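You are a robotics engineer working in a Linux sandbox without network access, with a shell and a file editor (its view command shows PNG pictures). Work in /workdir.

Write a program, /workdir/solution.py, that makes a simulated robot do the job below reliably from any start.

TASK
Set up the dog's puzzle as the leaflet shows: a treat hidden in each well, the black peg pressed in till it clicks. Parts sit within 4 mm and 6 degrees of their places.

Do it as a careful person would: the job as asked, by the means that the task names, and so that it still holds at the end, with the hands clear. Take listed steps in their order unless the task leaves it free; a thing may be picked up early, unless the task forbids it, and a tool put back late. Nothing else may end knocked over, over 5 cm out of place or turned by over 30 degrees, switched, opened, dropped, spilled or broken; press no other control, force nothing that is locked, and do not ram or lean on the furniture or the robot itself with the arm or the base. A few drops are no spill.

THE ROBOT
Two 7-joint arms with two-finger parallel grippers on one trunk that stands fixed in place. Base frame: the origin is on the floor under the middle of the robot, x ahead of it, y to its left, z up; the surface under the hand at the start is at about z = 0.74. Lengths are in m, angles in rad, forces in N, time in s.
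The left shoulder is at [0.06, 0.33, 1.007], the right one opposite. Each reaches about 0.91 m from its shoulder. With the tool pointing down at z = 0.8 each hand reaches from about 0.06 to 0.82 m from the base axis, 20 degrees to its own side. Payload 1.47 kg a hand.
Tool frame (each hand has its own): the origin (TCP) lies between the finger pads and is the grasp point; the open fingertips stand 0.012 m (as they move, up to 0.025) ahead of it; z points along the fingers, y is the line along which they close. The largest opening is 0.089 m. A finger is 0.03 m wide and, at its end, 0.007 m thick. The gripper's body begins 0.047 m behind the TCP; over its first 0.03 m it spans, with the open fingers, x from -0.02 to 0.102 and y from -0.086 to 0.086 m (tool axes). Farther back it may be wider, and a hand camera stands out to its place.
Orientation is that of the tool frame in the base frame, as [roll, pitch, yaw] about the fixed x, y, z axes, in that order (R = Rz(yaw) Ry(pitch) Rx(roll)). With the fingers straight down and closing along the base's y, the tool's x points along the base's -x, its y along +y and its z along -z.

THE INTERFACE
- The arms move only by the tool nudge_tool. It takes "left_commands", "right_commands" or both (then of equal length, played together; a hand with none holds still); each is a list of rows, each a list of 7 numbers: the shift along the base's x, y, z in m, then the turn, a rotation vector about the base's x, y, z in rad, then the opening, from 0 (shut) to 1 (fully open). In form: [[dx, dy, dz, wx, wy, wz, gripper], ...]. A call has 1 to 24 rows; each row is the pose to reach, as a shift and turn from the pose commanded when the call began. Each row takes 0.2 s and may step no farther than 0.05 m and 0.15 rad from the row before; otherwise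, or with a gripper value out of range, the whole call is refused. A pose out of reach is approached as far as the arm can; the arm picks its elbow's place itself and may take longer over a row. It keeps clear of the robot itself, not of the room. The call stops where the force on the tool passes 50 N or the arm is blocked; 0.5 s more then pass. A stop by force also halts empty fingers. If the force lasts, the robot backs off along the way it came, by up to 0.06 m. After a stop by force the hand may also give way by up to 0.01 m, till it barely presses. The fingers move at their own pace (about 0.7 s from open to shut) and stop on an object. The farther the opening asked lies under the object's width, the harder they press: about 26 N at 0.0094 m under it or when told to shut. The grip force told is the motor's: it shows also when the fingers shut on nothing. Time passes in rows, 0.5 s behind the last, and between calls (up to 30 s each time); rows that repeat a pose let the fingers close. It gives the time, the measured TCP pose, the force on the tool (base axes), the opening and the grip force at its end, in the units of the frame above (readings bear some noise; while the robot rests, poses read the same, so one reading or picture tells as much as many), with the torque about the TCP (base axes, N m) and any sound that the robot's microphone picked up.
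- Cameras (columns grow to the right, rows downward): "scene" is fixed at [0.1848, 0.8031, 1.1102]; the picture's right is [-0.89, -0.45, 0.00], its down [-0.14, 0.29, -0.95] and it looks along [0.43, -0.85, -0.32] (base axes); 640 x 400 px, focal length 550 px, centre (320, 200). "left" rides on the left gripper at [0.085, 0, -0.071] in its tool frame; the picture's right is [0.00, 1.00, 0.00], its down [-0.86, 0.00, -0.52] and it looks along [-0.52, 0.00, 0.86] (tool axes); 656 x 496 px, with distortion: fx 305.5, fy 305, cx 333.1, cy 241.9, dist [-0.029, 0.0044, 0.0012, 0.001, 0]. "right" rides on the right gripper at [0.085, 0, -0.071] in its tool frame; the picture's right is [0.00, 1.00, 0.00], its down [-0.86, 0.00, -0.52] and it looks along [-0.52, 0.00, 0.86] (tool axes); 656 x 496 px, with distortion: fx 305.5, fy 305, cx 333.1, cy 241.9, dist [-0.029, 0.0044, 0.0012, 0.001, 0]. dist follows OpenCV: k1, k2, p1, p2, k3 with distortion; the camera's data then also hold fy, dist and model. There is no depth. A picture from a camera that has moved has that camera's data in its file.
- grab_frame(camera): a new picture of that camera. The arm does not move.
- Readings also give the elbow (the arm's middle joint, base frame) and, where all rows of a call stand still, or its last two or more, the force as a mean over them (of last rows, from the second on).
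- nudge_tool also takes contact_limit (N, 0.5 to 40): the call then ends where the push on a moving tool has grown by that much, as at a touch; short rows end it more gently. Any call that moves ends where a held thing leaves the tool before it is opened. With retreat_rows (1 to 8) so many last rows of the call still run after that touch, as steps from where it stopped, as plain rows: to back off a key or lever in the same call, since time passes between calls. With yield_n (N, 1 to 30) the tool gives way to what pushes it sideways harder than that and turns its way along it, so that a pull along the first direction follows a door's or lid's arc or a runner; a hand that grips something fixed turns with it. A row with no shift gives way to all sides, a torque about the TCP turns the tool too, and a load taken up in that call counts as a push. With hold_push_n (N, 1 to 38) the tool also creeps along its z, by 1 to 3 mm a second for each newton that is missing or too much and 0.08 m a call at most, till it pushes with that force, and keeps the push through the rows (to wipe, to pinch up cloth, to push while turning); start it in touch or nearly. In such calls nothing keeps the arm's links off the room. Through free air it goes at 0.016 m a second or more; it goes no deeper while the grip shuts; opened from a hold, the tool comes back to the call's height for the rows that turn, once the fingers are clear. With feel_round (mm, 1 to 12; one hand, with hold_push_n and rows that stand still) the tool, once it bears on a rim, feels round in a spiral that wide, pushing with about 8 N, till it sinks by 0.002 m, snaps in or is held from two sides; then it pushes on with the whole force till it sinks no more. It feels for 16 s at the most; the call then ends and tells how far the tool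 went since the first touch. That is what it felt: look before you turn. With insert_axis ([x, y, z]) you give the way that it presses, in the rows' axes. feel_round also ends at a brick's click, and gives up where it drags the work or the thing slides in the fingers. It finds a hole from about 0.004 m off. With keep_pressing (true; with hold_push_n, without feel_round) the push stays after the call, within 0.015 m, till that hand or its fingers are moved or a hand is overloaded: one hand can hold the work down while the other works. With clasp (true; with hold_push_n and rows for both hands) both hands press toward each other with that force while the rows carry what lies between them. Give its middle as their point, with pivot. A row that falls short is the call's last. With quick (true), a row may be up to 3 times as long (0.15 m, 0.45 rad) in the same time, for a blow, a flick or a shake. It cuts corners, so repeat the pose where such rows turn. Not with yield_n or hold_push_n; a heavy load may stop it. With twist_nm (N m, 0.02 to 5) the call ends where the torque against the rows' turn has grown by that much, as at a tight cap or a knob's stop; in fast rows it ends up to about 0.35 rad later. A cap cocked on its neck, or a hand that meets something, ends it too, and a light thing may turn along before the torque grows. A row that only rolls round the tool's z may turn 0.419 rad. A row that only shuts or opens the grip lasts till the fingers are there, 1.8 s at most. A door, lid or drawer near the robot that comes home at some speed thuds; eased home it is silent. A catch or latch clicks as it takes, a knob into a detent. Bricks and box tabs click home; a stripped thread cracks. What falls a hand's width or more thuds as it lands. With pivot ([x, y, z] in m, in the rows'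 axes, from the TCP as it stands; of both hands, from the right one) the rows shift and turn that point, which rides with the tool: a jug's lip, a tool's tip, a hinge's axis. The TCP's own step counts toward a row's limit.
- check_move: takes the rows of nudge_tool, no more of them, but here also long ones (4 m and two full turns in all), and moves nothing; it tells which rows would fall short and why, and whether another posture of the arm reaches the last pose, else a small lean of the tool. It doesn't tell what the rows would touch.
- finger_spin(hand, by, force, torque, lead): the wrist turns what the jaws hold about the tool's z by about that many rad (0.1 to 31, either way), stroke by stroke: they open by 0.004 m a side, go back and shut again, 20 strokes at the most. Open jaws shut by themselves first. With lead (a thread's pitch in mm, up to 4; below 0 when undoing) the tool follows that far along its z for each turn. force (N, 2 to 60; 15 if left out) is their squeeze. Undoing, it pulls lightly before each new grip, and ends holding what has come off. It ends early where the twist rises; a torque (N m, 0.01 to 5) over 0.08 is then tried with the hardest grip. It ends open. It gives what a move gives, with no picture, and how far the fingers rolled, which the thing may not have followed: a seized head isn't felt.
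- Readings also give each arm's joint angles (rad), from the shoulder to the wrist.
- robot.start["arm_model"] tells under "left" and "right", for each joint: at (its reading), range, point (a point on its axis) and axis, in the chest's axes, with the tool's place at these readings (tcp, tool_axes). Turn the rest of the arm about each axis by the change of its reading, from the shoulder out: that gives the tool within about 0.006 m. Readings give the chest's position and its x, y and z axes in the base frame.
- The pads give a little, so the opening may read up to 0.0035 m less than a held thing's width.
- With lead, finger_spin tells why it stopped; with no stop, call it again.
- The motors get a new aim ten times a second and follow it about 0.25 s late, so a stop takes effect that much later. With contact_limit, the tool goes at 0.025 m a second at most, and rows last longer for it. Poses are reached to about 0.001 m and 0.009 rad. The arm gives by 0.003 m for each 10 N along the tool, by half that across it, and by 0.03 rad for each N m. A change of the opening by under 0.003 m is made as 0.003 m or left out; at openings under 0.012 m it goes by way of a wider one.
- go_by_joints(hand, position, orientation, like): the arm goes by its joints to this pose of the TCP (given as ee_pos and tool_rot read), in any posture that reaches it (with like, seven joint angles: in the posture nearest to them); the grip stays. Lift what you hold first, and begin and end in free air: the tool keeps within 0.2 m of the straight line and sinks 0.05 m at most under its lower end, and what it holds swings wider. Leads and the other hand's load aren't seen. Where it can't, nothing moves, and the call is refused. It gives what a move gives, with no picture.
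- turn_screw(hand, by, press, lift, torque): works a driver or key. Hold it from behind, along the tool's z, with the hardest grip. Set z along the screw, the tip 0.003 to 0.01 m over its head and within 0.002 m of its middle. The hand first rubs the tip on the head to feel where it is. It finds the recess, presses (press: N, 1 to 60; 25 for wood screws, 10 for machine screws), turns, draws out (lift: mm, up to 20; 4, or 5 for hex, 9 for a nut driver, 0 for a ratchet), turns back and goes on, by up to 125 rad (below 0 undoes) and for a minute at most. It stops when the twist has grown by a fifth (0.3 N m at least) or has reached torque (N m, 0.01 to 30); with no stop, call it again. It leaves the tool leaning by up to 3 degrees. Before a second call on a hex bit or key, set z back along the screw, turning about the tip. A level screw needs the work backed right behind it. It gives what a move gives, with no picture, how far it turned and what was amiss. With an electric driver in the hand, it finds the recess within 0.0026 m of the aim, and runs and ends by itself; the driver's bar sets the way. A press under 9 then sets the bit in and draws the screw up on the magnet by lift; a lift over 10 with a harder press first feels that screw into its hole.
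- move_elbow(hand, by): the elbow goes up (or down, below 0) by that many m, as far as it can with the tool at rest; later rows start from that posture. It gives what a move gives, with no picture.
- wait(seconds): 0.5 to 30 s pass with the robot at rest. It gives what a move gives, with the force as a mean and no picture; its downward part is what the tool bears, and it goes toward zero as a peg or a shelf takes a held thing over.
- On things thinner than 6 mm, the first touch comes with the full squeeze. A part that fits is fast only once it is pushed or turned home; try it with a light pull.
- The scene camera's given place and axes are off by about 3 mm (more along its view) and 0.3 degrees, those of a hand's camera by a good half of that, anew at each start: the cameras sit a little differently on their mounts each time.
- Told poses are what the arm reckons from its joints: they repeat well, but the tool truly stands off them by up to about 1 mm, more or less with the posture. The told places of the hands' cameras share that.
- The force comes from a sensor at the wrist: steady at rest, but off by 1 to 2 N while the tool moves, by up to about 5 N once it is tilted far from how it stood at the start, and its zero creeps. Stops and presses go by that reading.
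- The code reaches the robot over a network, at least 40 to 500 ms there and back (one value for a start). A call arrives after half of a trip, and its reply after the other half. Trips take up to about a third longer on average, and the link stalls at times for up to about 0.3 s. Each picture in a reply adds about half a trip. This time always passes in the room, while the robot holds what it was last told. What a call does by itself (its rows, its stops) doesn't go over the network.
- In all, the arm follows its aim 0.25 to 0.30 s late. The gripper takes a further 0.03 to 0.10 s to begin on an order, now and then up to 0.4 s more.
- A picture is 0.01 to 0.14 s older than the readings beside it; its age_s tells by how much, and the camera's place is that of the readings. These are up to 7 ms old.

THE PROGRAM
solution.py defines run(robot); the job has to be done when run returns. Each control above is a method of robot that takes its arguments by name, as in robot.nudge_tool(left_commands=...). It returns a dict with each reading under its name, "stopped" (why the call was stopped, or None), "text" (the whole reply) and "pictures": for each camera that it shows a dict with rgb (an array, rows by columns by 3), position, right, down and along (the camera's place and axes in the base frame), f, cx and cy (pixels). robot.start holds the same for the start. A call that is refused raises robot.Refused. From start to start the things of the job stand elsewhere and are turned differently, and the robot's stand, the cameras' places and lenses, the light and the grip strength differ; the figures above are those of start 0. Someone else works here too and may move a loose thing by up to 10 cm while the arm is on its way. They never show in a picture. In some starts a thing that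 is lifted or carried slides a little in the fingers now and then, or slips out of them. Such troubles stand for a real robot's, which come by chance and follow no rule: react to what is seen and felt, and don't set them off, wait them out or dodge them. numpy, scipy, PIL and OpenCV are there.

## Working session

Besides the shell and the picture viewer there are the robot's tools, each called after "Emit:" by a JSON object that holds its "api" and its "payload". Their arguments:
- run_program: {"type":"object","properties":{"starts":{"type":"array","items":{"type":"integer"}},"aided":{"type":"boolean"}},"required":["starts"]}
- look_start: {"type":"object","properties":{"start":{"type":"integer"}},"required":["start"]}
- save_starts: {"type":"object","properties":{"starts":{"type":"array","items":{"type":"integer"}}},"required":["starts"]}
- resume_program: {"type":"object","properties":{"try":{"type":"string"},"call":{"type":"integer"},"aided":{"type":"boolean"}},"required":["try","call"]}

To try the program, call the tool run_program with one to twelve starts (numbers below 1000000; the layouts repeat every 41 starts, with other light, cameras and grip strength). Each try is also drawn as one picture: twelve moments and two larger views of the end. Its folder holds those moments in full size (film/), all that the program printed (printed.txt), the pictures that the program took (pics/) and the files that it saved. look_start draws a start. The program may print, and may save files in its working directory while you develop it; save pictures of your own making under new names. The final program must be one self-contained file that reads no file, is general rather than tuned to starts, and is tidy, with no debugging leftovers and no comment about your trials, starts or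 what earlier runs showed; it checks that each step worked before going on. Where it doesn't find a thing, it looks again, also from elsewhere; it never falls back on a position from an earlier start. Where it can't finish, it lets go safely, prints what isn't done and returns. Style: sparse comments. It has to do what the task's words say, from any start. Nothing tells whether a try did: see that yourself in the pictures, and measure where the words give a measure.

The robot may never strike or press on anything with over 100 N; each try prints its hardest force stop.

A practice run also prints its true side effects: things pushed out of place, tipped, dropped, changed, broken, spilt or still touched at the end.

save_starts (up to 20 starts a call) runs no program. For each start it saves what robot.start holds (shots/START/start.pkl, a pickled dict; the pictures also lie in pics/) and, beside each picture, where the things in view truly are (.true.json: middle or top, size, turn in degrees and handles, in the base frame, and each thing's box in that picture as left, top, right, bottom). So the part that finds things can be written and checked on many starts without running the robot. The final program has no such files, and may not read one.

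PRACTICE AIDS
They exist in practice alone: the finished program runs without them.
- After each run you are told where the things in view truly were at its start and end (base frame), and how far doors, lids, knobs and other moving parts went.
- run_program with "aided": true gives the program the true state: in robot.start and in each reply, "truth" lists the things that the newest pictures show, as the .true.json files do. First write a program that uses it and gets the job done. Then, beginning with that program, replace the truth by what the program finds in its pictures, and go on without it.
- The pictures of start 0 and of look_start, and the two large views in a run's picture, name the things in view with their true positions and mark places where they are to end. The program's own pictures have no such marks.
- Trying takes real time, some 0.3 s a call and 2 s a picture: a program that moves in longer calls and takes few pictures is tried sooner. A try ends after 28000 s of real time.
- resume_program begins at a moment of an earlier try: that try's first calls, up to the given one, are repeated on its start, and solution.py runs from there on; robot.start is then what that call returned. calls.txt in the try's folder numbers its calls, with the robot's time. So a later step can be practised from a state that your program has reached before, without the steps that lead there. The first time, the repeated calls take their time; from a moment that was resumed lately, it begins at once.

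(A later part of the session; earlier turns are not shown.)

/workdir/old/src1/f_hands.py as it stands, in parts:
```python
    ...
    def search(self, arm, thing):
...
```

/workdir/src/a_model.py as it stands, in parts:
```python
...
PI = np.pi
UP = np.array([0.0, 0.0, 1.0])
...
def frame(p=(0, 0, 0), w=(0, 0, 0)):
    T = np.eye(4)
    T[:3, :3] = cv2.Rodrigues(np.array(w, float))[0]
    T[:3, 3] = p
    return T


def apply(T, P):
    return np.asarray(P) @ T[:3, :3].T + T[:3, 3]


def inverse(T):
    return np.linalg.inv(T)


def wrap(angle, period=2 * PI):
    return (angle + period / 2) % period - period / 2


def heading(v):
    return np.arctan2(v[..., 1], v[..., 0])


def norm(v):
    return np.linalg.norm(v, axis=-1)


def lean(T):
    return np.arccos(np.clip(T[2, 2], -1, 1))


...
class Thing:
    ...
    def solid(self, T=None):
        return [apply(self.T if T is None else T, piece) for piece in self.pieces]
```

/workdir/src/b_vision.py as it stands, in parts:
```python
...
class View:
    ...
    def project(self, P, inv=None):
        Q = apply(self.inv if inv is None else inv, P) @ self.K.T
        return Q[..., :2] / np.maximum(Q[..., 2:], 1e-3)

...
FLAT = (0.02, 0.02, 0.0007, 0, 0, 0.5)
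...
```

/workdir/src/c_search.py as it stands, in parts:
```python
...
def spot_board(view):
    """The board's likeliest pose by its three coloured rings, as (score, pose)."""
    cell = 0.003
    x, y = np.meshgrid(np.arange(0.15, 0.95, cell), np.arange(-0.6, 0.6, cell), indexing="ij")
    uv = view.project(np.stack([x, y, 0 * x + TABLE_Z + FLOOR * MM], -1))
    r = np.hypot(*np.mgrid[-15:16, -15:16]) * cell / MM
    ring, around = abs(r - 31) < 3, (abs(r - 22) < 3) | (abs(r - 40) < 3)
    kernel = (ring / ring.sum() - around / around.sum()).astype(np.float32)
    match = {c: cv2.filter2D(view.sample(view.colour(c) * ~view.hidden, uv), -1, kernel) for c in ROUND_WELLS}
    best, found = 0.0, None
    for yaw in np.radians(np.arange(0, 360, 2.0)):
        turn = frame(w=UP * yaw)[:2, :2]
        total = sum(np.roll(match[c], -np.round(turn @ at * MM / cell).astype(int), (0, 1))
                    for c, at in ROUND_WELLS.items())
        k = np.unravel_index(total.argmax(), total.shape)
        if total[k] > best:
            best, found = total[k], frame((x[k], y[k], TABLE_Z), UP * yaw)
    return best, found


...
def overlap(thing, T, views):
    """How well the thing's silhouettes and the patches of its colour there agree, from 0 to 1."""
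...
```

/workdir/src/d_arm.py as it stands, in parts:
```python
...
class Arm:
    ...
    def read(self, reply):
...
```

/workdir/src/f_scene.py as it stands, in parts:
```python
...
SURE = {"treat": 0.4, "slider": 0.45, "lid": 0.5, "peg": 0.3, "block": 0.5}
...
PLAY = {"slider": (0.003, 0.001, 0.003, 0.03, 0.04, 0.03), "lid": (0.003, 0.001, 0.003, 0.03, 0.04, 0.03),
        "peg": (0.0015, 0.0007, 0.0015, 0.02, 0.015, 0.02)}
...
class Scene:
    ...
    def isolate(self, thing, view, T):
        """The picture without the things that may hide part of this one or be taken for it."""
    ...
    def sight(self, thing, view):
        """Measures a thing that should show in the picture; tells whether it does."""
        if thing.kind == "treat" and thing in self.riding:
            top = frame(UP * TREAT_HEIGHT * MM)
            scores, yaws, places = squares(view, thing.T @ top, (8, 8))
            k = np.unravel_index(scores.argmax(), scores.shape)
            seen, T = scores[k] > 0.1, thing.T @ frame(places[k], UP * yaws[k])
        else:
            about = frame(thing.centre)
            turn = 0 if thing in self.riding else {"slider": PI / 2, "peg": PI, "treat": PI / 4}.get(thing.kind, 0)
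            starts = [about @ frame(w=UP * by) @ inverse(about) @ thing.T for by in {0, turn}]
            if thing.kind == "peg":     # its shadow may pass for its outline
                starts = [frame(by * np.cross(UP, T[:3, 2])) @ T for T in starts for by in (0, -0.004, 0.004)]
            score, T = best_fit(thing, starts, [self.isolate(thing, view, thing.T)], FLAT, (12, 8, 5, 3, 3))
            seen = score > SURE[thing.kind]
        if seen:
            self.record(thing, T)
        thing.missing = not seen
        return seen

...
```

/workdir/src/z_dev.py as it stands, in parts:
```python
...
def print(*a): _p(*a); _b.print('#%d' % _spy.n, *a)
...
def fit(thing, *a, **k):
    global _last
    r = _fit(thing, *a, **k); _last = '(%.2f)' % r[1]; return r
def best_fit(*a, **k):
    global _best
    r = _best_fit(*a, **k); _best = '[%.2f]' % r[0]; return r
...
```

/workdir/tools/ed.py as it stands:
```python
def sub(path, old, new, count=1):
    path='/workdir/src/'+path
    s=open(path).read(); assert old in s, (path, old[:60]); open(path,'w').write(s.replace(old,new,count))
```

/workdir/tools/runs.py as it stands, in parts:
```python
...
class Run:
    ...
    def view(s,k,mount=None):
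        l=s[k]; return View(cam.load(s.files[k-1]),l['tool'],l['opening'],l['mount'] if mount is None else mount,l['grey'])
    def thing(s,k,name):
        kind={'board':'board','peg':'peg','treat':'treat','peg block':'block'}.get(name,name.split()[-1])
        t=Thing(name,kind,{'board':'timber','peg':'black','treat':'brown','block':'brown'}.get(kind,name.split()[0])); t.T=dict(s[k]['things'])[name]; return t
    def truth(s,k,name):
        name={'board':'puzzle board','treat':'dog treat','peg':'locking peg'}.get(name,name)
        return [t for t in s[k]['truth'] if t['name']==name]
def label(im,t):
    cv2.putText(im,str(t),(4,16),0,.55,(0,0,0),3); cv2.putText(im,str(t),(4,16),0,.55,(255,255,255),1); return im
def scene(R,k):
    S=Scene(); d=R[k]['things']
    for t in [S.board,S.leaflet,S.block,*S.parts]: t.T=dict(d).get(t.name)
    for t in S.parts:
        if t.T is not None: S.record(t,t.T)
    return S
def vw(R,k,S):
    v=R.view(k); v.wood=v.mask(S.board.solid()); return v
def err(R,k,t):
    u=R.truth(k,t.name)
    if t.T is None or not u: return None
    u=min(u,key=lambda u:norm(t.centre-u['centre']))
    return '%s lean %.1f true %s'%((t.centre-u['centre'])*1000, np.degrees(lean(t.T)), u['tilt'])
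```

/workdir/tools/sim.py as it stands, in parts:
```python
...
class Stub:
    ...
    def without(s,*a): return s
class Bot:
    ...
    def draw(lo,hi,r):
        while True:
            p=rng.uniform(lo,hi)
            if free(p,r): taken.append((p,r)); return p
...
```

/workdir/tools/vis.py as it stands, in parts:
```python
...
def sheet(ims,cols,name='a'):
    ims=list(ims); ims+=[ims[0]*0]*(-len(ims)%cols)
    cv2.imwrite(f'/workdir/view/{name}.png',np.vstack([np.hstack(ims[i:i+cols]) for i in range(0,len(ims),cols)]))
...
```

View /workdir/view/a.png

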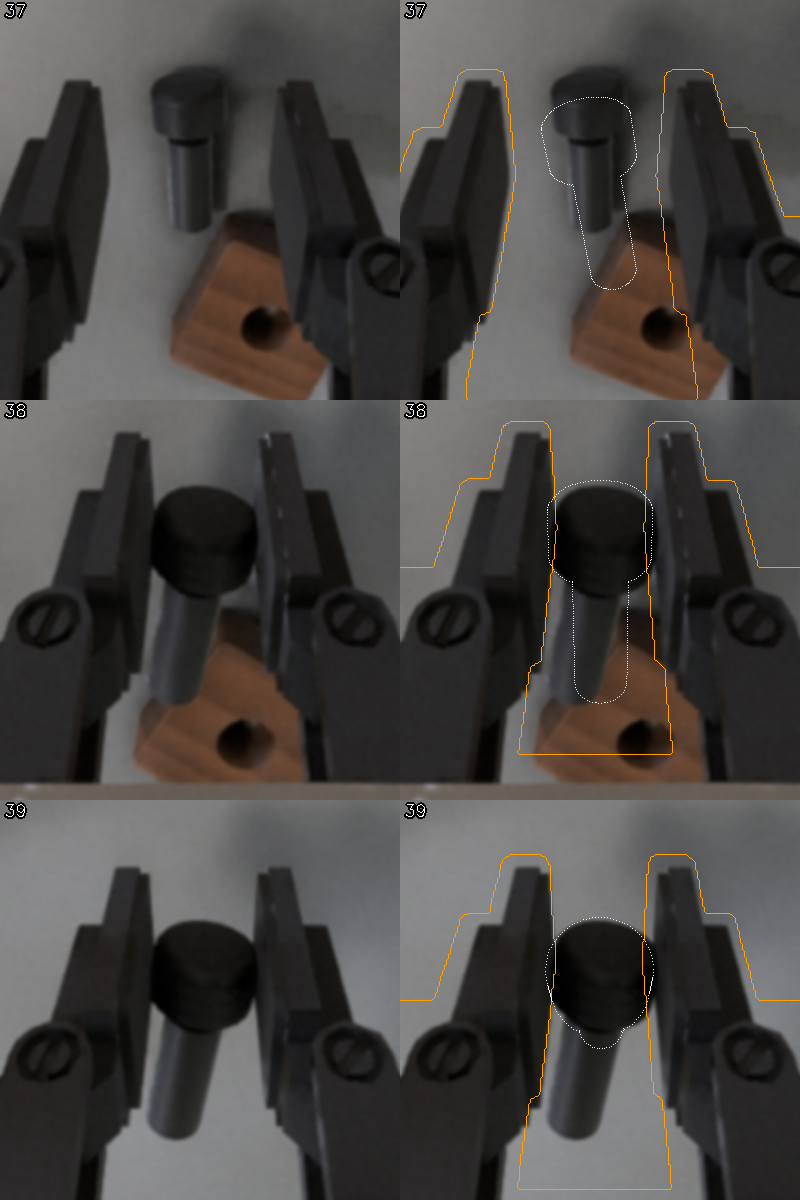

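```bash
cd /workdir; python - <<'EOF'
import glob,re
import numpy as np
rows=[]
for f in sorted(glob.glob('runs/0[12]*/log.txt')):
    L=open(f).read().splitlines()
    for i,l in enumerate(L):
        m=re.match(r'\s+sight True \[([\d.]+)\] peg .*err \[(.*?)\]',l)
        if m:
            e=np.array(m.group(2).split(),float)
            look=[re.search(r'LOOK (\d+)',x).group(1) for x in L[max(0,i-3):i] if 'LOOK' in x][-1]
            op=[re.search(r'op ([\d.]+)',x).group(1) for x in L[i:i+5] if 'grip<take' in x]
            sl=[x.split()[1] for x in L[i:i+9] if 'sight_load' in x]
            rows.append((np.hypot(*e[:2]),f.split('/')[1],look,m.group(1),e,op,sl))
print(len(rows))
for r in sorted(rows,key=lambda r:-r[0])[:25]: print('%.1f'%r[0],*r[1:])
ops=np.array([float(r[5][0]) for r in rows if r[5]]); print(np.sort(ops))
print(np.sort([float(r[3]) for r in rows]))
EOF
```

```text
142
5.0 018_start46 37 0.39 [ 4.77 -1.55 -0.62] [] []
4.9 022_start49 34 0.49 [ 4.39 -2.25 -0.05] ['53.2'] ['(0.93)']
4.1 027_start61 37 0.40 [ 1.83 -3.65 -0.19] ['24.8'] ['FAILED']
3.0 022_start53 48 0.49 [-0.39 -2.97 -0.74] ['23.9'] ['(0.45)']
2.9 019_start53 47 0.56 [-0.31 -2.87 -0.76] ['23.9'] ['(0.67)']
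2.7 021_start42 53 0.57 [ 0.21  2.68 -0.9 ] ['23.6'] ['(0.98)']
2.6 020_start48 43 0.74 [ 2.63 -0.13 -1.5 ] ['23.8'] ['(0.91)']
2.4 017_start7 37 0.73 [-2.41  0.2  -1.11] ['23.6'] ['(1.00)']
2.2 022_start54 73 0.62 [ 1.84 -1.29 -0.2 ] ['23.7'] ['(0.89)']
2.2 021_start42 40 0.67 [ 0.9   2.   -1.15] ['23.6'] ['(0.97)']
2.2 014_start6 34 0.60 [-1.92 -1.01 -0.22] ['23.6'] ['(0.47']
2.0 013_start7 40 0.61 [-1.96  0.57 -0.29] ['23.6'] ['(0.50']
1.9 024_start24 41 0.76 [ 1.88 -0.29 -1.05] [] []
1.9 027_start61 44 0.50 [-0.88 -1.65 -0.58] ['23.6'] ['(0.58)']
1.9 014_start9 42 0.55 [-1.78 -0.55 -0.23] ['23.6'] ['(0.53']
1.9 021_start42 50 0.74 [-0.41  1.81 -1.79] ['23.6'] ['(0.92)']
1.8 027_start24 39 0.66 [ 1.77 -0.45 -0.96] ['23.6'] ['(0.42)']
1.7 021_start42 49 0.67 [ 0.72  1.58 -1.11] [] []
1.7 019_start56 36 0.54 [ 0.21 -1.7  -0.06] ['23.6'] ['(0.86)']
1.7 021_start42 34 0.73 [-0.48  1.64 -0.93] ['13.6'] ['(0.66)']
1.7 022_start47 34 0.71 [-1.47 -0.8  -1.01] ['52.4'] ['(0.61)']
1.7 019_start54 46 0.58 [ 1.32 -0.99  0.13] ['23.7'] ['(0.89)']
1.6 022_start54 70 0.80 [ 0.72 -1.46 -1.12] ['51.9'] ['(0.65)']
1.6 015_start18 59 0.79 [-0.44 -1.55 -0.3 ] ['23.5'] ['(0.59']
1.6 022_start52 38 0.75 [-0.64  1.47 -0.9 ] ['52.9'] ['(0.70)']
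[13.6 13.9 14.  23.5 23.5 23.5 23.5 23.5 23.5 23.5 23.5 23.5 23.5 23.5
 23.5 23.5 23.5 23.5 23.5 23.5 23.5 23.5 23.5 23.5 23.5 23.5 23.6 23.6
 23.6 23.6 23.6 23.6 23.6 23.6 23.6 23.6 23.6 23.6 23.6 23.6 23.6 23.6
 23.6 23.6 23.6 23.6 23.6 23.6 23.6 23.6 23.6 23.6 23.6 23.6 23.6 23.6
 23.6 23.6 23.6 23.6 23.6 23.6 23.6 23.6 23.6 23.6 23.7 23.7 23.7 23.7
 23.7 23.7 23.7 23.7 23.7 23.7 23.7 23.7 23.7 23.7 23.7 23.7 23.7 23.7
 23.7 23.7 23.7 23.8 23.8 23.8 23.8 23.8 23.8 23.8 23.8 23.8 23.8 23.8
 23.8 23.8 23.8 23.8 23.8 23.9 23.9 23.9 23.9 23.9 24.  24.  24.  24.
 24.  24.  24.  24.  24.  24.  24.  24.  24.  24.  24.1 24.1 24.1 24.1
 24.1 24.2 24.8 51.9 52.4 52.4 52.9 53.1 53.2]
[0.32 0.34 0.39 0.39 0.4  0.4  0.41 0.43 0.43 0.44 0.46 0.47 0.48 0.49
 0.49 0.49 0.49 0.5  0.5  0.5  0.5  0.51 0.51 0.51 0.52 0.52 0.52 0.53
 0.54 0.54 0.54 0.55 0.55 0.55 0.56 0.56 0.56 0.57 0.57 0.57 0.57 0.58
 0.58 0.58 0.58 0.59 0.59 0.59 0.59 0.6  0.6  0.6  0.6  0.6  0.6  0.61
 0.61 0.61 0.61 0.61 0.61 0.61 0.62 0.62 0.62 0.62 0.62 0.62 0.63 0.63
 0.64 0.64 0.65 0.65 0.65 0.66 0.66 0.66 0.66 0.67 0.67 0.67 0.67 0.67
 0.67 0.67 0.67 0.68 0.69 0.7  0.7  0.7  0.7  0.7  0.7  0.7  0.71 0.71
 0.71 0.71 0.71 0.71 0.72 0.72 0.72 0.72 0.72 0.72 0.72 0.73 0.73 0.73
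 0.73 0.74 0.74 0.74 0.74 0.75 0.75 0.75 0.75 0.75 0.76 0.76 0.76 0.76
 0.76 0.77 0.77 0.79 0.79 0.79 0.79 0.79 0.8  0.8  0.81 0.81 0.81 0.85
 0.87 0.88]
```

```bash
cd /workdir/tools; cat > t36.py <<'EOF'
from runs import *
import re
def cases():
    for f in sorted(glob.glob('/workdir/runs/0[12]*/log.txt')):
        run=f.split('/')[-2]
        if run[:3] in ('025','026') or int(run[:3])<17: continue
        L=open(f).read().splitlines()
        for i,l in enumerate(L):
            m=re.match(r'\s+sight True \[([\d.]+)\] peg .*err \[(.*?)\]',l)
            if m: yield run,int([re.search(r'LOOK (\d+)',x).group(1) for x in L[max(0,i-3):i] if 'LOOK' in x][-1])
if __name__=='__main__':
    ims=[]
    for run,k in [('018_start46',37),('022_start49',34),('027_start61',37),('022_start53',48),('019_start53',47),('021_start42',53)]:
        R=Run(run); S=scene(R,k); v=vw(R,k,S); peg=S.peg; T0=peg.T.copy()
        c=v.project(peg.centre)
        print(run,k,'prior',err(R,k,peg))
        for reaches in ((12,8,5,3,3),(5,3,3),(3,3,3)):
            for by in (0,-.002,.002,-.004,.004):
                s,T=best_fit(peg,[frame(by*np.cross(UP,T0[:3,2]))@T0],[S.isolate(peg,v,T0)],FLAT,reaches); peg.T=T
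                print('  ',reaches,by,'%.2f'%s,err(R,k,peg),'%.0f'%np.degrees(heading(T[:3,2])-heading(T0[:3,2]))); peg.T=T0
        S.sight(peg,v)
        ims.append(label(draw(v,[(peg,peg.T)],(c,70),400,True),run+' '+str(k)))
    sheet(ims,3)
EOF
python -c "
import numpy as np; np.set_printoptions(precision=1,suppress=True)
exec(open('t36.py').read())"
```

```text
018_start46 37 prior [-0.47 -1.19 -0.23] lean 82.5 true 82
   (12, 8, 5, 3, 3) 0 0.30 [ 2.84 -1.   -0.21] lean 82.5 true 82 -7
   (12, 8, 5, 3, 3) -0.002 0.54 [-0.06  1.16 -0.79] lean 82.5 true 82 1
   (12, 8, 5, 3, 3) 0.002 0.25 [ 3.5  -0.83 -0.25] lean 82.5 true 82 -6
   (12, 8, 5, 3, 3) -0.004 0.55 [-0.06  1.16 -0.79] lean 82.5 true 82 1
   (12, 8, 5, 3, 3) 0.004 0.39 [ 5.19 -0.75 -0.38] lean 82.5 true 82 -1
   (5, 3, 3) 0 0.55 [-0.07  1.16 -0.79] lean 82.5 true 82 1
   (5, 3, 3) -0.002 0.55 [-0.06  1.16 -0.8 ] lean 82.5 true 82 1
   (5, 3, 3) 0.002 0.25 [ 3.31 -0.82 -0.23] lean 82.5 true 82 -6
   (5, 3, 3) -0.004 0.57 [-0.19  1.2  -0.9 ] lean 82.5 true 82 0
   (5, 3, 3) 0.004 0.38 [ 5.42 -0.89 -0.44] lean 82.5 true 82 0
   (3, 3, 3) 0 0.55 [-0.07  1.15 -0.8 ] lean 82.5 true 82 1
   (3, 3, 3) -0.002 0.60 [-0.22  1.16 -0.93] lean 82.5 true 82 0
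   (3, 3, 3) 0.002 0.24 [ 3.67 -2.62 -0.34] lean 82.5 true 82 -3
   (3, 3, 3) -0.004 0.62 [-0.52  1.08 -0.92] lean 82.5 true 82 -0
   (3, 3, 3) 0.004 0.39 [ 3.85 -4.61 -0.37] lean 82.5 true 82 2
022_start49 34 prior [ 6.34 -9.4  -0.02] lean 82.5 true 82
   (12, 8, 5, 3, 3) 0 0.14 [ 3.85 -8.64 -0.02] lean 82.5 true 82 12
   (12, 8, 5, 3, 3) -0.002 0.15 [  3.   -10.13   0.01] lean 82.5 true 82 5
   (12, 8, 5, 3, 3) 0.002 0.51 [ 4.5  -2.29 -0.05] lean 82.5 true 82 6
   (12, 8, 5, 3, 3) -0.004 0.16 [  3.02 -10.13   0.01] lean 82.5 true 82 5
   (12, 8, 5, 3, 3) 0.004 0.49 [ 4.39 -2.25 -0.05] lean 82.5 true 82 6
   (5, 3, 3) 0 0.14 [  4.22 -10.59  -0.01] lean 82.5 true 82 5
   (5, 3, 3) -0.002 0.13 [  4.14 -10.6   -0.01] lean 82.5 true 82 5
   (5, 3, 3) 0.002 0.16 [ 5.78 -5.94  0.01] lean 82.5 true 82 -4
   (5, 3, 3) -0.004 0.13 [  4.37 -10.69  -0.02] lean 82.5 true 82 5
   (5, 3, 3) 0.004 0.41 [ 6.22 -2.92 -0.1 ] lean 82.5 true 82 5
   (3, 3, 3) 0 0.13 [ 4.31 -8.18 -0.01] lean 82.5 true 82 -10
   (3, 3, 3) -0.002 0.13 [  4.18 -10.6   -0.01] lean 82.5 true 82 5
   (3, 3, 3) 0.002 0.15 [ 5.68 -6.12  0.01] lean 82.5 true 82 -4
   (3, 3, 3) -0.004 0.13 [  4.4  -10.71  -0.02] lean 82.5 true 82 5
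   (3, 3, 3) 0.004 0.40 [ 6.56 -3.04 -0.08] lean 82.5 true 82 5
027_start61 37 prior [ 0.79 -0.38 -0.24] lean 82.5 true 82
   (12, 8, 5, 3, 3) 0 0.40 [ 1.82 -3.66 -0.18] lean 82.5 true 82 9
   (12, 8, 5, 3, 3) -0.002 0.41 [ 1.83 -3.65 -0.18] lean 82.5 true 82 9
   (12, 8, 5, 3, 3) 0.002 0.33 [ 1.59 -3.53 -0.19] lean 82.5 true 82 9
   (12, 8, 5, 3, 3) -0.004 0.40 [ 1.83 -3.65 -0.19] lean 82.5 true 82 9
   (12, 8, 5, 3, 3) 0.004 0.37 [-0.46 -1.22 -0.51] lean 82.5 true 82 1
   (5, 3, 3) 0 0.37 [-0.45 -1.22 -0.5 ] lean 82.5 true 82 1
   (5, 3, 3) -0.002 0.37 [-0.43 -1.22 -0.5 ] lean 82.5 true 82 1
   (5, 3, 3) 0.002 0.37 [-0.45 -1.22 -0.5 ] lean 82.5 true 82 1
   (5, 3, 3) -0.004 0.38 [ 3.25 -4.6  -0.2 ] lean 82.5 true 82 4
   (5, 3, 3) 0.004 0.38 [-0.38 -1.08 -0.47] lean 82.5 true 82 1
   (3, 3, 3) 0 0.37 [-0.45 -1.22 -0.5 ] lean 82.5 true 82 1
   (3, 3, 3) -0.002 0.35 [-0.37 -1.23 -0.43] lean 82.5 true 82 1
   (3, 3, 3) 0.002 0.37 [-0.38 -1.13 -0.47] lean 82.5 true 82 1
   (3, 3, 3) -0.004 0.37 [ 3.27 -4.65 -0.2 ] lean 82.5 true 82 4
   (3, 3, 3) 0.004 0.37 [ 0.08 -0.57 -0.32] lean 82.5 true 82 2
022_start53 48 prior [-1.77 -2.32 -0.31] lean 82.5 true 82
   (12, 8, 5, 3, 3) 0 0.49 [-0.39 -2.97 -0.74] lean 82.5 true 82 1
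   (12, 8, 5, 3, 3) -0.002 0.50 [-0.4  -2.97 -0.74] lean 82.5 true 82 1
   (12, 8, 5, 3, 3) 0.002 0.50 [-0.4  -2.98 -0.74] lean 82.5 true 82 1
   (12, 8, 5, 3, 3) -0.004 0.49 [-0.4  -2.98 -0.74] lean 82.5 true 82 1
   (12, 8, 5, 3, 3) 0.004 0.49 [-0.4  -2.98 -0.74] lean 82.5 true 82 1
   (5, 3, 3) 0 0.49 [-0.49 -3.01 -0.74] lean 82.5 true 82 1
   (5, 3, 3) -0.002 0.52 [-0.28 -2.88 -0.78] lean 82.5 true 82 1
   (5, 3, 3) 0.002 0.29 [-3.2  -3.71 -0.41] lean 82.5 true 82 2
   (5, 3, 3) -0.004 0.44 [ 0.04 -2.98 -0.7 ] lean 82.5 true 82 -0
   (5, 3, 3) 0.004 0.31 [-3.65 -3.78 -0.41] lean 82.5 true 82 1
   (3, 3, 3) 0 0.50 [-0.6 -2.9 -0.8] lean 82.5 true 82 0
   (3, 3, 3) -0.002 0.54 [-0.14 -2.83 -0.79] lean 82.5 true 82 0
   (3, 3, 3) 0.002 0.31 [-3.6  -3.76 -0.41] lean 82.5 true 82 1
   (3, 3, 3) -0.004 0.29 [ 2.69 -2.55 -0.42] lean 82.5 true 82 -1
   (3, 3, 3) 0.004 0.31 [-3.66 -3.78 -0.42] lean 82.5 true 82 1
019_start53 47 prior [-1.64 -2.2  -0.31] lean 82.5 true 82
   (12, 8, 5, 3, 3) 0 0.56 [-0.31 -2.87 -0.76] lean 82.5 true 82 0
   (12, 8, 5, 3, 3) -0.002 0.56 [-0.31 -2.87 -0.76] lean 82.5 true 82 0
   (12, 8, 5, 3, 3) 0.002 0.56 [-0.32 -2.88 -0.77] lean 82.5 true 82 0
   (12, 8, 5, 3, 3) -0.004 0.56 [-0.32 -2.88 -0.77] lean 82.5 true 82 0
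   (12, 8, 5, 3, 3) 0.004 0.56 [-0.3  -2.88 -0.76] lean 82.5 true 82 0
   (5, 3, 3) 0 0.52 [-0.53 -2.93 -0.74] lean 82.5 true 82 1
   (5, 3, 3) -0.002 0.49 [-0.11 -2.82 -0.75] lean 82.5 true 82 -0
   (5, 3, 3) 0.002 0.28 [-3.69 -3.74 -0.37] lean 82.5 true 82 2
   (5, 3, 3) -0.004 0.46 [-0.   -2.86 -0.7 ] lean 82.5 true 82 -0
   (5, 3, 3) 0.004 0.30 [-3.84 -3.78 -0.38] lean 82.5 true 82 1
   (3, 3, 3) 0 0.52 [-0.58 -2.9  -0.75] lean 82.5 true 82 1
   (3, 3, 3) -0.002 0.48 [-0.08 -2.8  -0.76] lean 82.5 true 82 -0
   (3, 3, 3) 0.002 0.29 [-3.81 -3.74 -0.38] lean 82.5 true 82 1
   (3, 3, 3) -0.004 0.29 [ 2.8  -2.54 -0.42] lean 82.5 true 82 -0
   (3, 3, 3) 0.004 0.30 [-3.84 -3.77 -0.38] lean 82.5 true 82 1
021_start42 53 prior [ 0.03  1.84 -0.19] lean 82.5 true 82
   (12, 8, 5, 3, 3) 0 0.57 [ 0.21  2.67 -0.9 ] lean 82.5 true 82 1
   (12, 8, 5, 3, 3) -0.002 0.57 [ 0.21  2.67 -0.9 ] lean 82.5 true 82 1
   (12, 8, 5, 3, 3) 0.002 0.57 [ 0.21  2.67 -0.9 ] lean 82.5 true 82 1
   (12, 8, 5, 3, 3) -0.004 0.57 [ 0.21  2.68 -0.9 ] lean 82.5 true 82 1
   (12, 8, 5, 3, 3) 0.004 0.23 [ 3.42  2.2  -0.33] lean 82.5 true 82 -9
   (5, 3, 3) 0 0.57 [ 0.22  2.47 -0.85] lean 82.5 true 82 1
   (5, 3, 3) -0.002 0.57 [ 0.21  2.56 -0.89] lean 82.5 true 82 1
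   (5, 3, 3) 0.002 0.57 [ 0.22  2.46 -0.85] lean 82.5 true 82 1
   (5, 3, 3) -0.004 0.57 [ 0.16  3.02 -0.84] lean 82.5 true 82 1
   (5, 3, 3) 0.004 0.31 [ 1.72  2.2  -0.48] lean 82.5 true 82 -4
   (3, 3, 3) 0 0.60 [ 0.22  2.15 -0.68] lean 82.5 true 82 1
   (3, 3, 3) -0.002 0.60 [ 0.21  2.21 -0.73] lean 82.5 true 82 1
   (3, 3, 3) 0.002 0.61 [ 0.23  2.13 -0.66] lean 82.5 true 82 1
   (3, 3, 3) -0.004 0.27 [-1.25  3.27 -0.52] lean 82.5 true 82 -2
   (3, 3, 3) 0.004 0.22 [ 1.79  2.58 -0.32] lean 82.5 true 82 1
```

View /workdir/view/a.png

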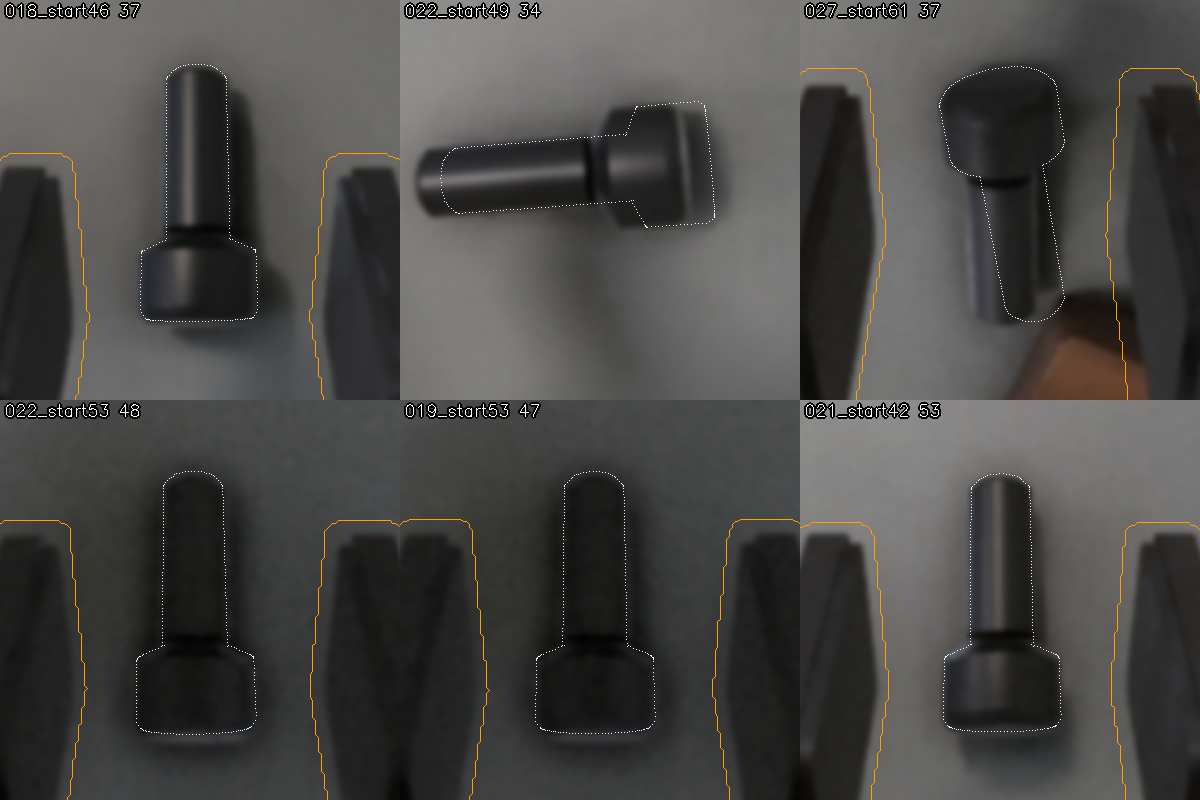

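```bash
cd /workdir/tools; cat t34.py; cat > t37.py <<'EOF'
from t36 import *
from multiprocessing import Pool
np.set_printoptions(precision=1,suppress=True)
cv2.setNumThreads(1)
def one(a):
    run,k=a
    R=Run(run); S=scene(R,k); v=vw(R,k,S); peg=S.peg; T0=peg.T.copy()
    u=np.array(R.truth(k,'peg')[0]['centre'])
    e=lambda T: norm((apply(T,peg.middle)-u)[:2])*1000
    s1,T1=best_fit(peg,[T0],[S.isolate(peg,v,T0)],FLAT,(4,3,3))
    about=frame(peg.centre); starts=[about@frame(w=UP*by)@inverse(about)@T0 for by in (0,PI)]
    starts=[frame(by*np.cross(UP,T[:3,2]))@T for T in starts for by in (0,-.004,.004)]
    s2,T2=best_fit(peg,starts,[S.isolate(peg,v,T0)],FLAT,(12,8,5,3,3))
    return run,k,e(T0),s1,e(T1),s2,e(T2),np.degrees(wrap(heading(T1[:3,2])-heading(T2[:3,2])))
rows=Pool(2).map(one,list(cases()))
print(len(rows))
for r in rows:
    if abs(r[4]-r[6])>.7 or abs(r[7])>3: print('%s %d prior %.1f close %.2f %.1f wide %.2f %.1f dyaw %.0f'%r)
EOF
OMP_NUM_THREADS=1 python t37.py
```

```text
"""share of the in-hand peg fit against a supposed turn, with and without the knobs masked"""
from runs import *
turns=np.array([-.65,-.5,-.35,-.2,0,.2,.35,.5,.65])
def cases():
    for d in sorted(glob.glob('/workdir/runs/01[7-9]_*')+glob.glob('/workdir/runs/02[0-24]_*')):
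        if not os.path.exists(d+'/looks.pkl'): continue
        R=Run(os.path.basename(d))
        for k,l in enumerate(R.L,1):
            if l['load']=='peg' and l['chain'].startswith('hover') and lean(l['tool']@l['held'])<.3: yield os.path.basename(d),k
def curve(v,held,S,mask):
    peg=Thing('peg','peg','dark'); about=v.tool@frame(apply(held,UP*.045)); out=[]
    if mask: v=v.without([p for s in S.sliders.values() for p in s.solid()[1:]])
    for by in turns:
        T,share=fit(peg,about@frame(w=(0,by,0))@inverse(about)@v.tool@held,[v],PLAY['peg'],(14,10,6,4,3,2),about)
        out.append(share)
        if by==0: tip=(inverse(v.tool)@T-held)[:3,3]*1000
    out=np.array(out); g=np.delete(out,4)
    return '%.2f gain %5.2f at %5.2f tip %-20s'%(out[4],g.max()-out[4],np.delete(turns,4)[g.argmax()],tip)
def one(c):
    R=Run(c[0]); l=R[c[1]]; v=R.view(c[1]); S=scene(R,c[1])
    return '%-12s %3d '%c+curve(v,l['held'],S,0)+' | '+curve(v,l['held'],S,1)
if __name__=='__main__':
    from multiprocessing import Pool
    for o in Pool(2).imap(one,list(cases())): print(o,flush=True)
    R=Run('024_start20'); d='/workdir/runs/023_start20/pics/'; grey=view(d+'011_right').grey
    for k in (219,222,230): print(k,*[curve(view(d+'%d_right'%k,.0236,grey,R[36]['mount']),R[37]['held'],scene(R,37),m) for m in (0,1)])
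97
017_start4 38 prior 1.0 close 0.60 0.3 wide 0.57 1.3 dyaw -0
018_start46 38 prior 5.0 close 0.20 5.0 wide 0.74 0.6 dyaw 180
022_start47 37 prior 8.8 close 0.14 7.7 wide 0.77 0.4 dyaw -0
022_start49 34 prior 11.3 close 0.14 11.5 wide 0.49 4.9 dyaw -0
022_start50 53 prior 2.9 close 0.37 2.1 wide 0.79 1.2 dyaw 7
022_start54 73 prior 0.7 close 0.61 1.1 wide 0.62 2.2 dyaw -0
027_start105 38 prior 5.4 close 0.33 3.5 wide 0.50 0.8 dyaw -6
027_start61 37 prior 0.9 close 0.37 1.3 wide 0.40 4.1 dyaw -9
```

```bash
cd /workdir/tools; python - <<'EOF'
from ed import sub
sub('f_scene.py','''            if thing.kind == "peg":     # its shadow may pass for its outline
                starts = [frame(by * np.cross(UP, T[:3, 2])) @ T for T in starts for by in (0, -0.004, 0.004)]
            score, T = best_fit(thing, starts, [self.isolate(thing, view, thing.T)], FLAT, (12, 8, 5, 3, 3))
            seen = score > SURE[thing.kind]
''','''            views, unmoved = [self.isolate(thing, view, thing.T)], (0, None)
            if thing.kind == "peg":     # its shadow may pass for its outline
                starts = [frame(by * np.cross(UP, T[:3, 2])) @ T for T in starts for by in (0, -0.004, 0.004)]
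                unmoved = best_fit(thing, [thing.T], views, FLAT, (4, 3, 3))
            score, T = best_fit(thing, starts, views, FLAT, (12, 8, 5, 3, 3))
            if unmoved[0] > max(score - 0.08, SURE[thing.kind]):
                score, T = unmoved
            seen = score > SURE[thing.kind]
''')
EOF
cat > t38.py <<'EOF'
from runs import *
from multiprocessing import Pool
np.set_printoptions(precision=2,suppress=True); cv2.setNumThreads(1)
def cases():
    for d in sorted(glob.glob('/workdir/runs/01[7-9]_*')+glob.glob('/workdir/runs/02[0-247]_*')):
        if not os.path.exists(d+'/looks.pkl'): continue
        R=Run(os.path.basename(d))
        for k,l in enumerate(R.L,1):
            if l['load']=='peg': yield os.path.basename(d),k
def one(c):
    R=Run(c[0]); l=R[c[1]]; v=R.view(c[1]); S=scene(R,c[1]); held=l['held']
    peg=Thing('peg','peg','dark'); h=.045 if .02<l['opening']<.03 else .012 if l['opening']<.02 else .026
    about=v.tool@frame(apply(held,UP*h))
    v=v.without([p for s in S.sliders.values() if s in S.riding for p in s.solid()[1:]])
    n=np.cross((0,1,0),held[:3,2]); out=[]
    for w in [0*n]+[by*n for by in (-.24,-.12,.12,.24)]+[(0,by,0) for by in (-.65,-.5,-.35,-.2,.2,.35,.5,.65)]:
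        out.append(fit(peg,about@frame(w=w)@inverse(about)@v.tool@held,[v],PLAY['peg'],(14,10,6,4,3,2),about)[1])
    out=np.array(out)
    return c,l['chain'],l['opening']*1000,out[0],out[1:5].max()-out[0],out[5:].max()-out[0]
rows=Pool(2).map(one,list(cases())); print(len(rows))
for r in sorted(rows,key=lambda r:-max(r[4],r[5]))[:24]: print('%s %s op %.1f share %.2f askew %.2f swing %.2f'%r)
EOF
time OMP_NUM_THREADS=1 python t38.py
```

```text
169
('027_start61', 38) bring<lock op 24.8 share 0.22 askew 0.60 swing 0.35
('022_start51', 50) hover<set_down op 23.5 share 0.40 askew 0.26 swing 0.39
('021_start42', 35) bring<lock op 13.6 share 0.66 askew -0.24 swing 0.23
('020_start55', 42) bring<lock op 23.7 share 0.71 askew -0.12 swing 0.22
('020_start45', 49) hover<set_down op 23.8 share 0.70 askew -0.11 swing 0.22
('017_start45', 36) hover<set_down op 23.8 share 0.73 askew -0.08 swing 0.19
('017_start4', 37) hover<set_down op 23.7 share 0.68 askew -0.04 swing 0.19
('022_start54', 72) hover<set_down op 51.9 share 0.69 askew 0.06 swing 0.16
('027_start61', 46) hover<set_down op 23.6 share 0.73 askew -0.25 swing 0.15
('027_start103', 39) hover<set_down op 24.1 share 0.61 askew -0.15 swing 0.15
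('018_start42', 36) hover<set_down op 24.0 share 0.65 askew -0.31 swing 0.13
('020_start55', 43) hover<set_down op 23.7 share 0.81 askew -0.14 swing 0.10
('024_start25', 33) bring<lock op 23.6 share 0.69 askew -0.18 swing 0.10
('022_start51', 49) bring<lock op 23.5 share 0.70 askew 0.09 swing 0.00
('019_start56', 34) bring<lock op 23.6 share 0.46 askew 0.00 swing 0.09
('022_start47', 36) hover<set_down op 52.4 share 0.67 askew 0.01 swing 0.09
('019_start53', 48) bring<lock op 23.9 share 0.67 askew -0.37 swing 0.09
('027_start65', 42) hover<set_down op 23.7 share 0.49 askew -0.07 swing 0.08
('022_start49', 36) hover<set_down op 52.8 share 0.85 askew 0.08 swing 0.07
('022_start54', 71) bring<lock op 51.9 share 0.65 askew 0.08 swing 0.04
('022_start54', 80) bring<lock op 23.7 share 0.72 askew -0.12 swing 0.05
('022_start46', 43) bring<lock op 52.4 share 0.58 askew 0.03 swing 0.04
('027_start107', 39) bring<lock op 23.5 share 0.73 askew -0.24 swing 0.04
('018_start46', 40) bring<lock op 23.5 share 0.87 askew -0.11 swing 0.03
real	0m18.845s
user	0m33.416s
sys	0m1.131s
```

```bash
cd /workdir/tools; cat > t39.py <<'EOF'
from runs import *
ims=[]
for c in [('022_start51', 50),('021_start42', 35),('020_start55', 42),('020_start45', 49),('017_start45', 36),('017_start4', 37),('027_start61', 46),('027_start103', 39)]:
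    R=Run(c[0]); l=R[c[1]]; v0=R.view(c[1]); S=scene(R,c[1]); held=l['held']
    peg=Thing('peg','peg','dark'); h=.045 if .02<l['opening']<.03 else .012 if l['opening']<.02 else .026
    about=v0.tool@frame(apply(held,UP*h))
    v=v0.without([p for s in S.sliders.values() if s in S.riding for p in s.solid()[1:]])
    fits=[fit(peg,about@frame(w=(0,by,0))@inverse(about)@v.tool@held,[v],PLAY['peg'],(14,10,6,4,3,2),about) for by in (0,-.65,-.5,-.35,-.2,.2,.35,.5,.65)]
    b=np.argmax([f[1] for f in fits]); ce=v.project(apply(v.tool@held,peg.middle))
    print(c,R.truth(c[1],'peg')[0]['tilt'],np.degrees(lean(v.tool@held)).round(),b,[round(f[1],2) for f in fits],[round(overlap(peg,f[0],[v]),2) for f in fits])
    for f in (fits[0],fits[b]): ims.append(label(draw(v,[(peg,f[0])],(ce,110),300,False),'%s %d'%c))
sheet(ims,4)
EOF
python t39.py | sed 's/np.float64//g; s/np.float32//g'
```

```text
('022_start51', 50) 2 0.0 3 [(0.4), (0.23), (0.57), (0.79), (0.75), (0.42), (0.32), (0.25), (0.23)] [(0.89), (0.84), (0.89), (0.9), (0.9), (0.88), (0.85), (0.82), (0.81)]
('021_start42', 35) 83 83.0 5 [(0.66), (0.45), (0.41), (0.45), (0.41), (0.89), (0.47), (0.45), (0.46)] [(0.71), (0.53), (0.55), (0.58), (0.62), (0.8), (0.76), (0.72), (0.76)]
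('020_start55', 42) 83 83.0 5 [(0.71), (0.36), (0.44), (0.49), (0.6), (0.93), (0.67), (0.54), (0.42)] [(0.89), (0.8), (0.81), (0.85), (0.87), (0.89), (0.88), (0.86), (0.87)]
('020_start45', 49) 82 82.0 5 [(0.7), (0.35), (0.47), (0.49), (0.62), (0.92), (0.67), (0.54), (0.43)] [(0.84), (0.77), (0.77), (0.8), (0.83), (0.83), (0.81), (0.8), (0.79)]
('017_start45', 36) 82 83.0 5 [(0.73), (0.37), (0.45), (0.49), (0.61), (0.92), (0.68), (0.54), (0.42)] [(0.85), (0.78), (0.78), (0.82), (0.84), (0.85), (0.82), (0.81), (0.8)]
('017_start4', 37) 82 83.0 5 [(0.68), (0.33), (0.43), (0.45), (0.58), (0.87), (0.71), (0.53), (0.41)] [(0.86), (0.77), (0.78), (0.82), (0.85), (0.86), (0.84), (0.83), (0.83)]
('027_start61', 46) 0 0.0 5 [(0.73), (0.48), (0.56), (0.54), (0.76), (0.88), (0.62), (0.52), (0.33)] [(0.91), (0.84), (0.85), (0.86), (0.88), (0.88), (0.84), (0.78), (0.77)]
('027_start103', 39) 1 0.0 4 [(0.61), (0.56), (0.62), (0.61), (0.75), (0.61), (0.55), (0.43), (0.5)] [(0.89), (0.7), (0.72), (0.75), (0.88), (0.87), (0.81), (0.75), (0.74)]
```

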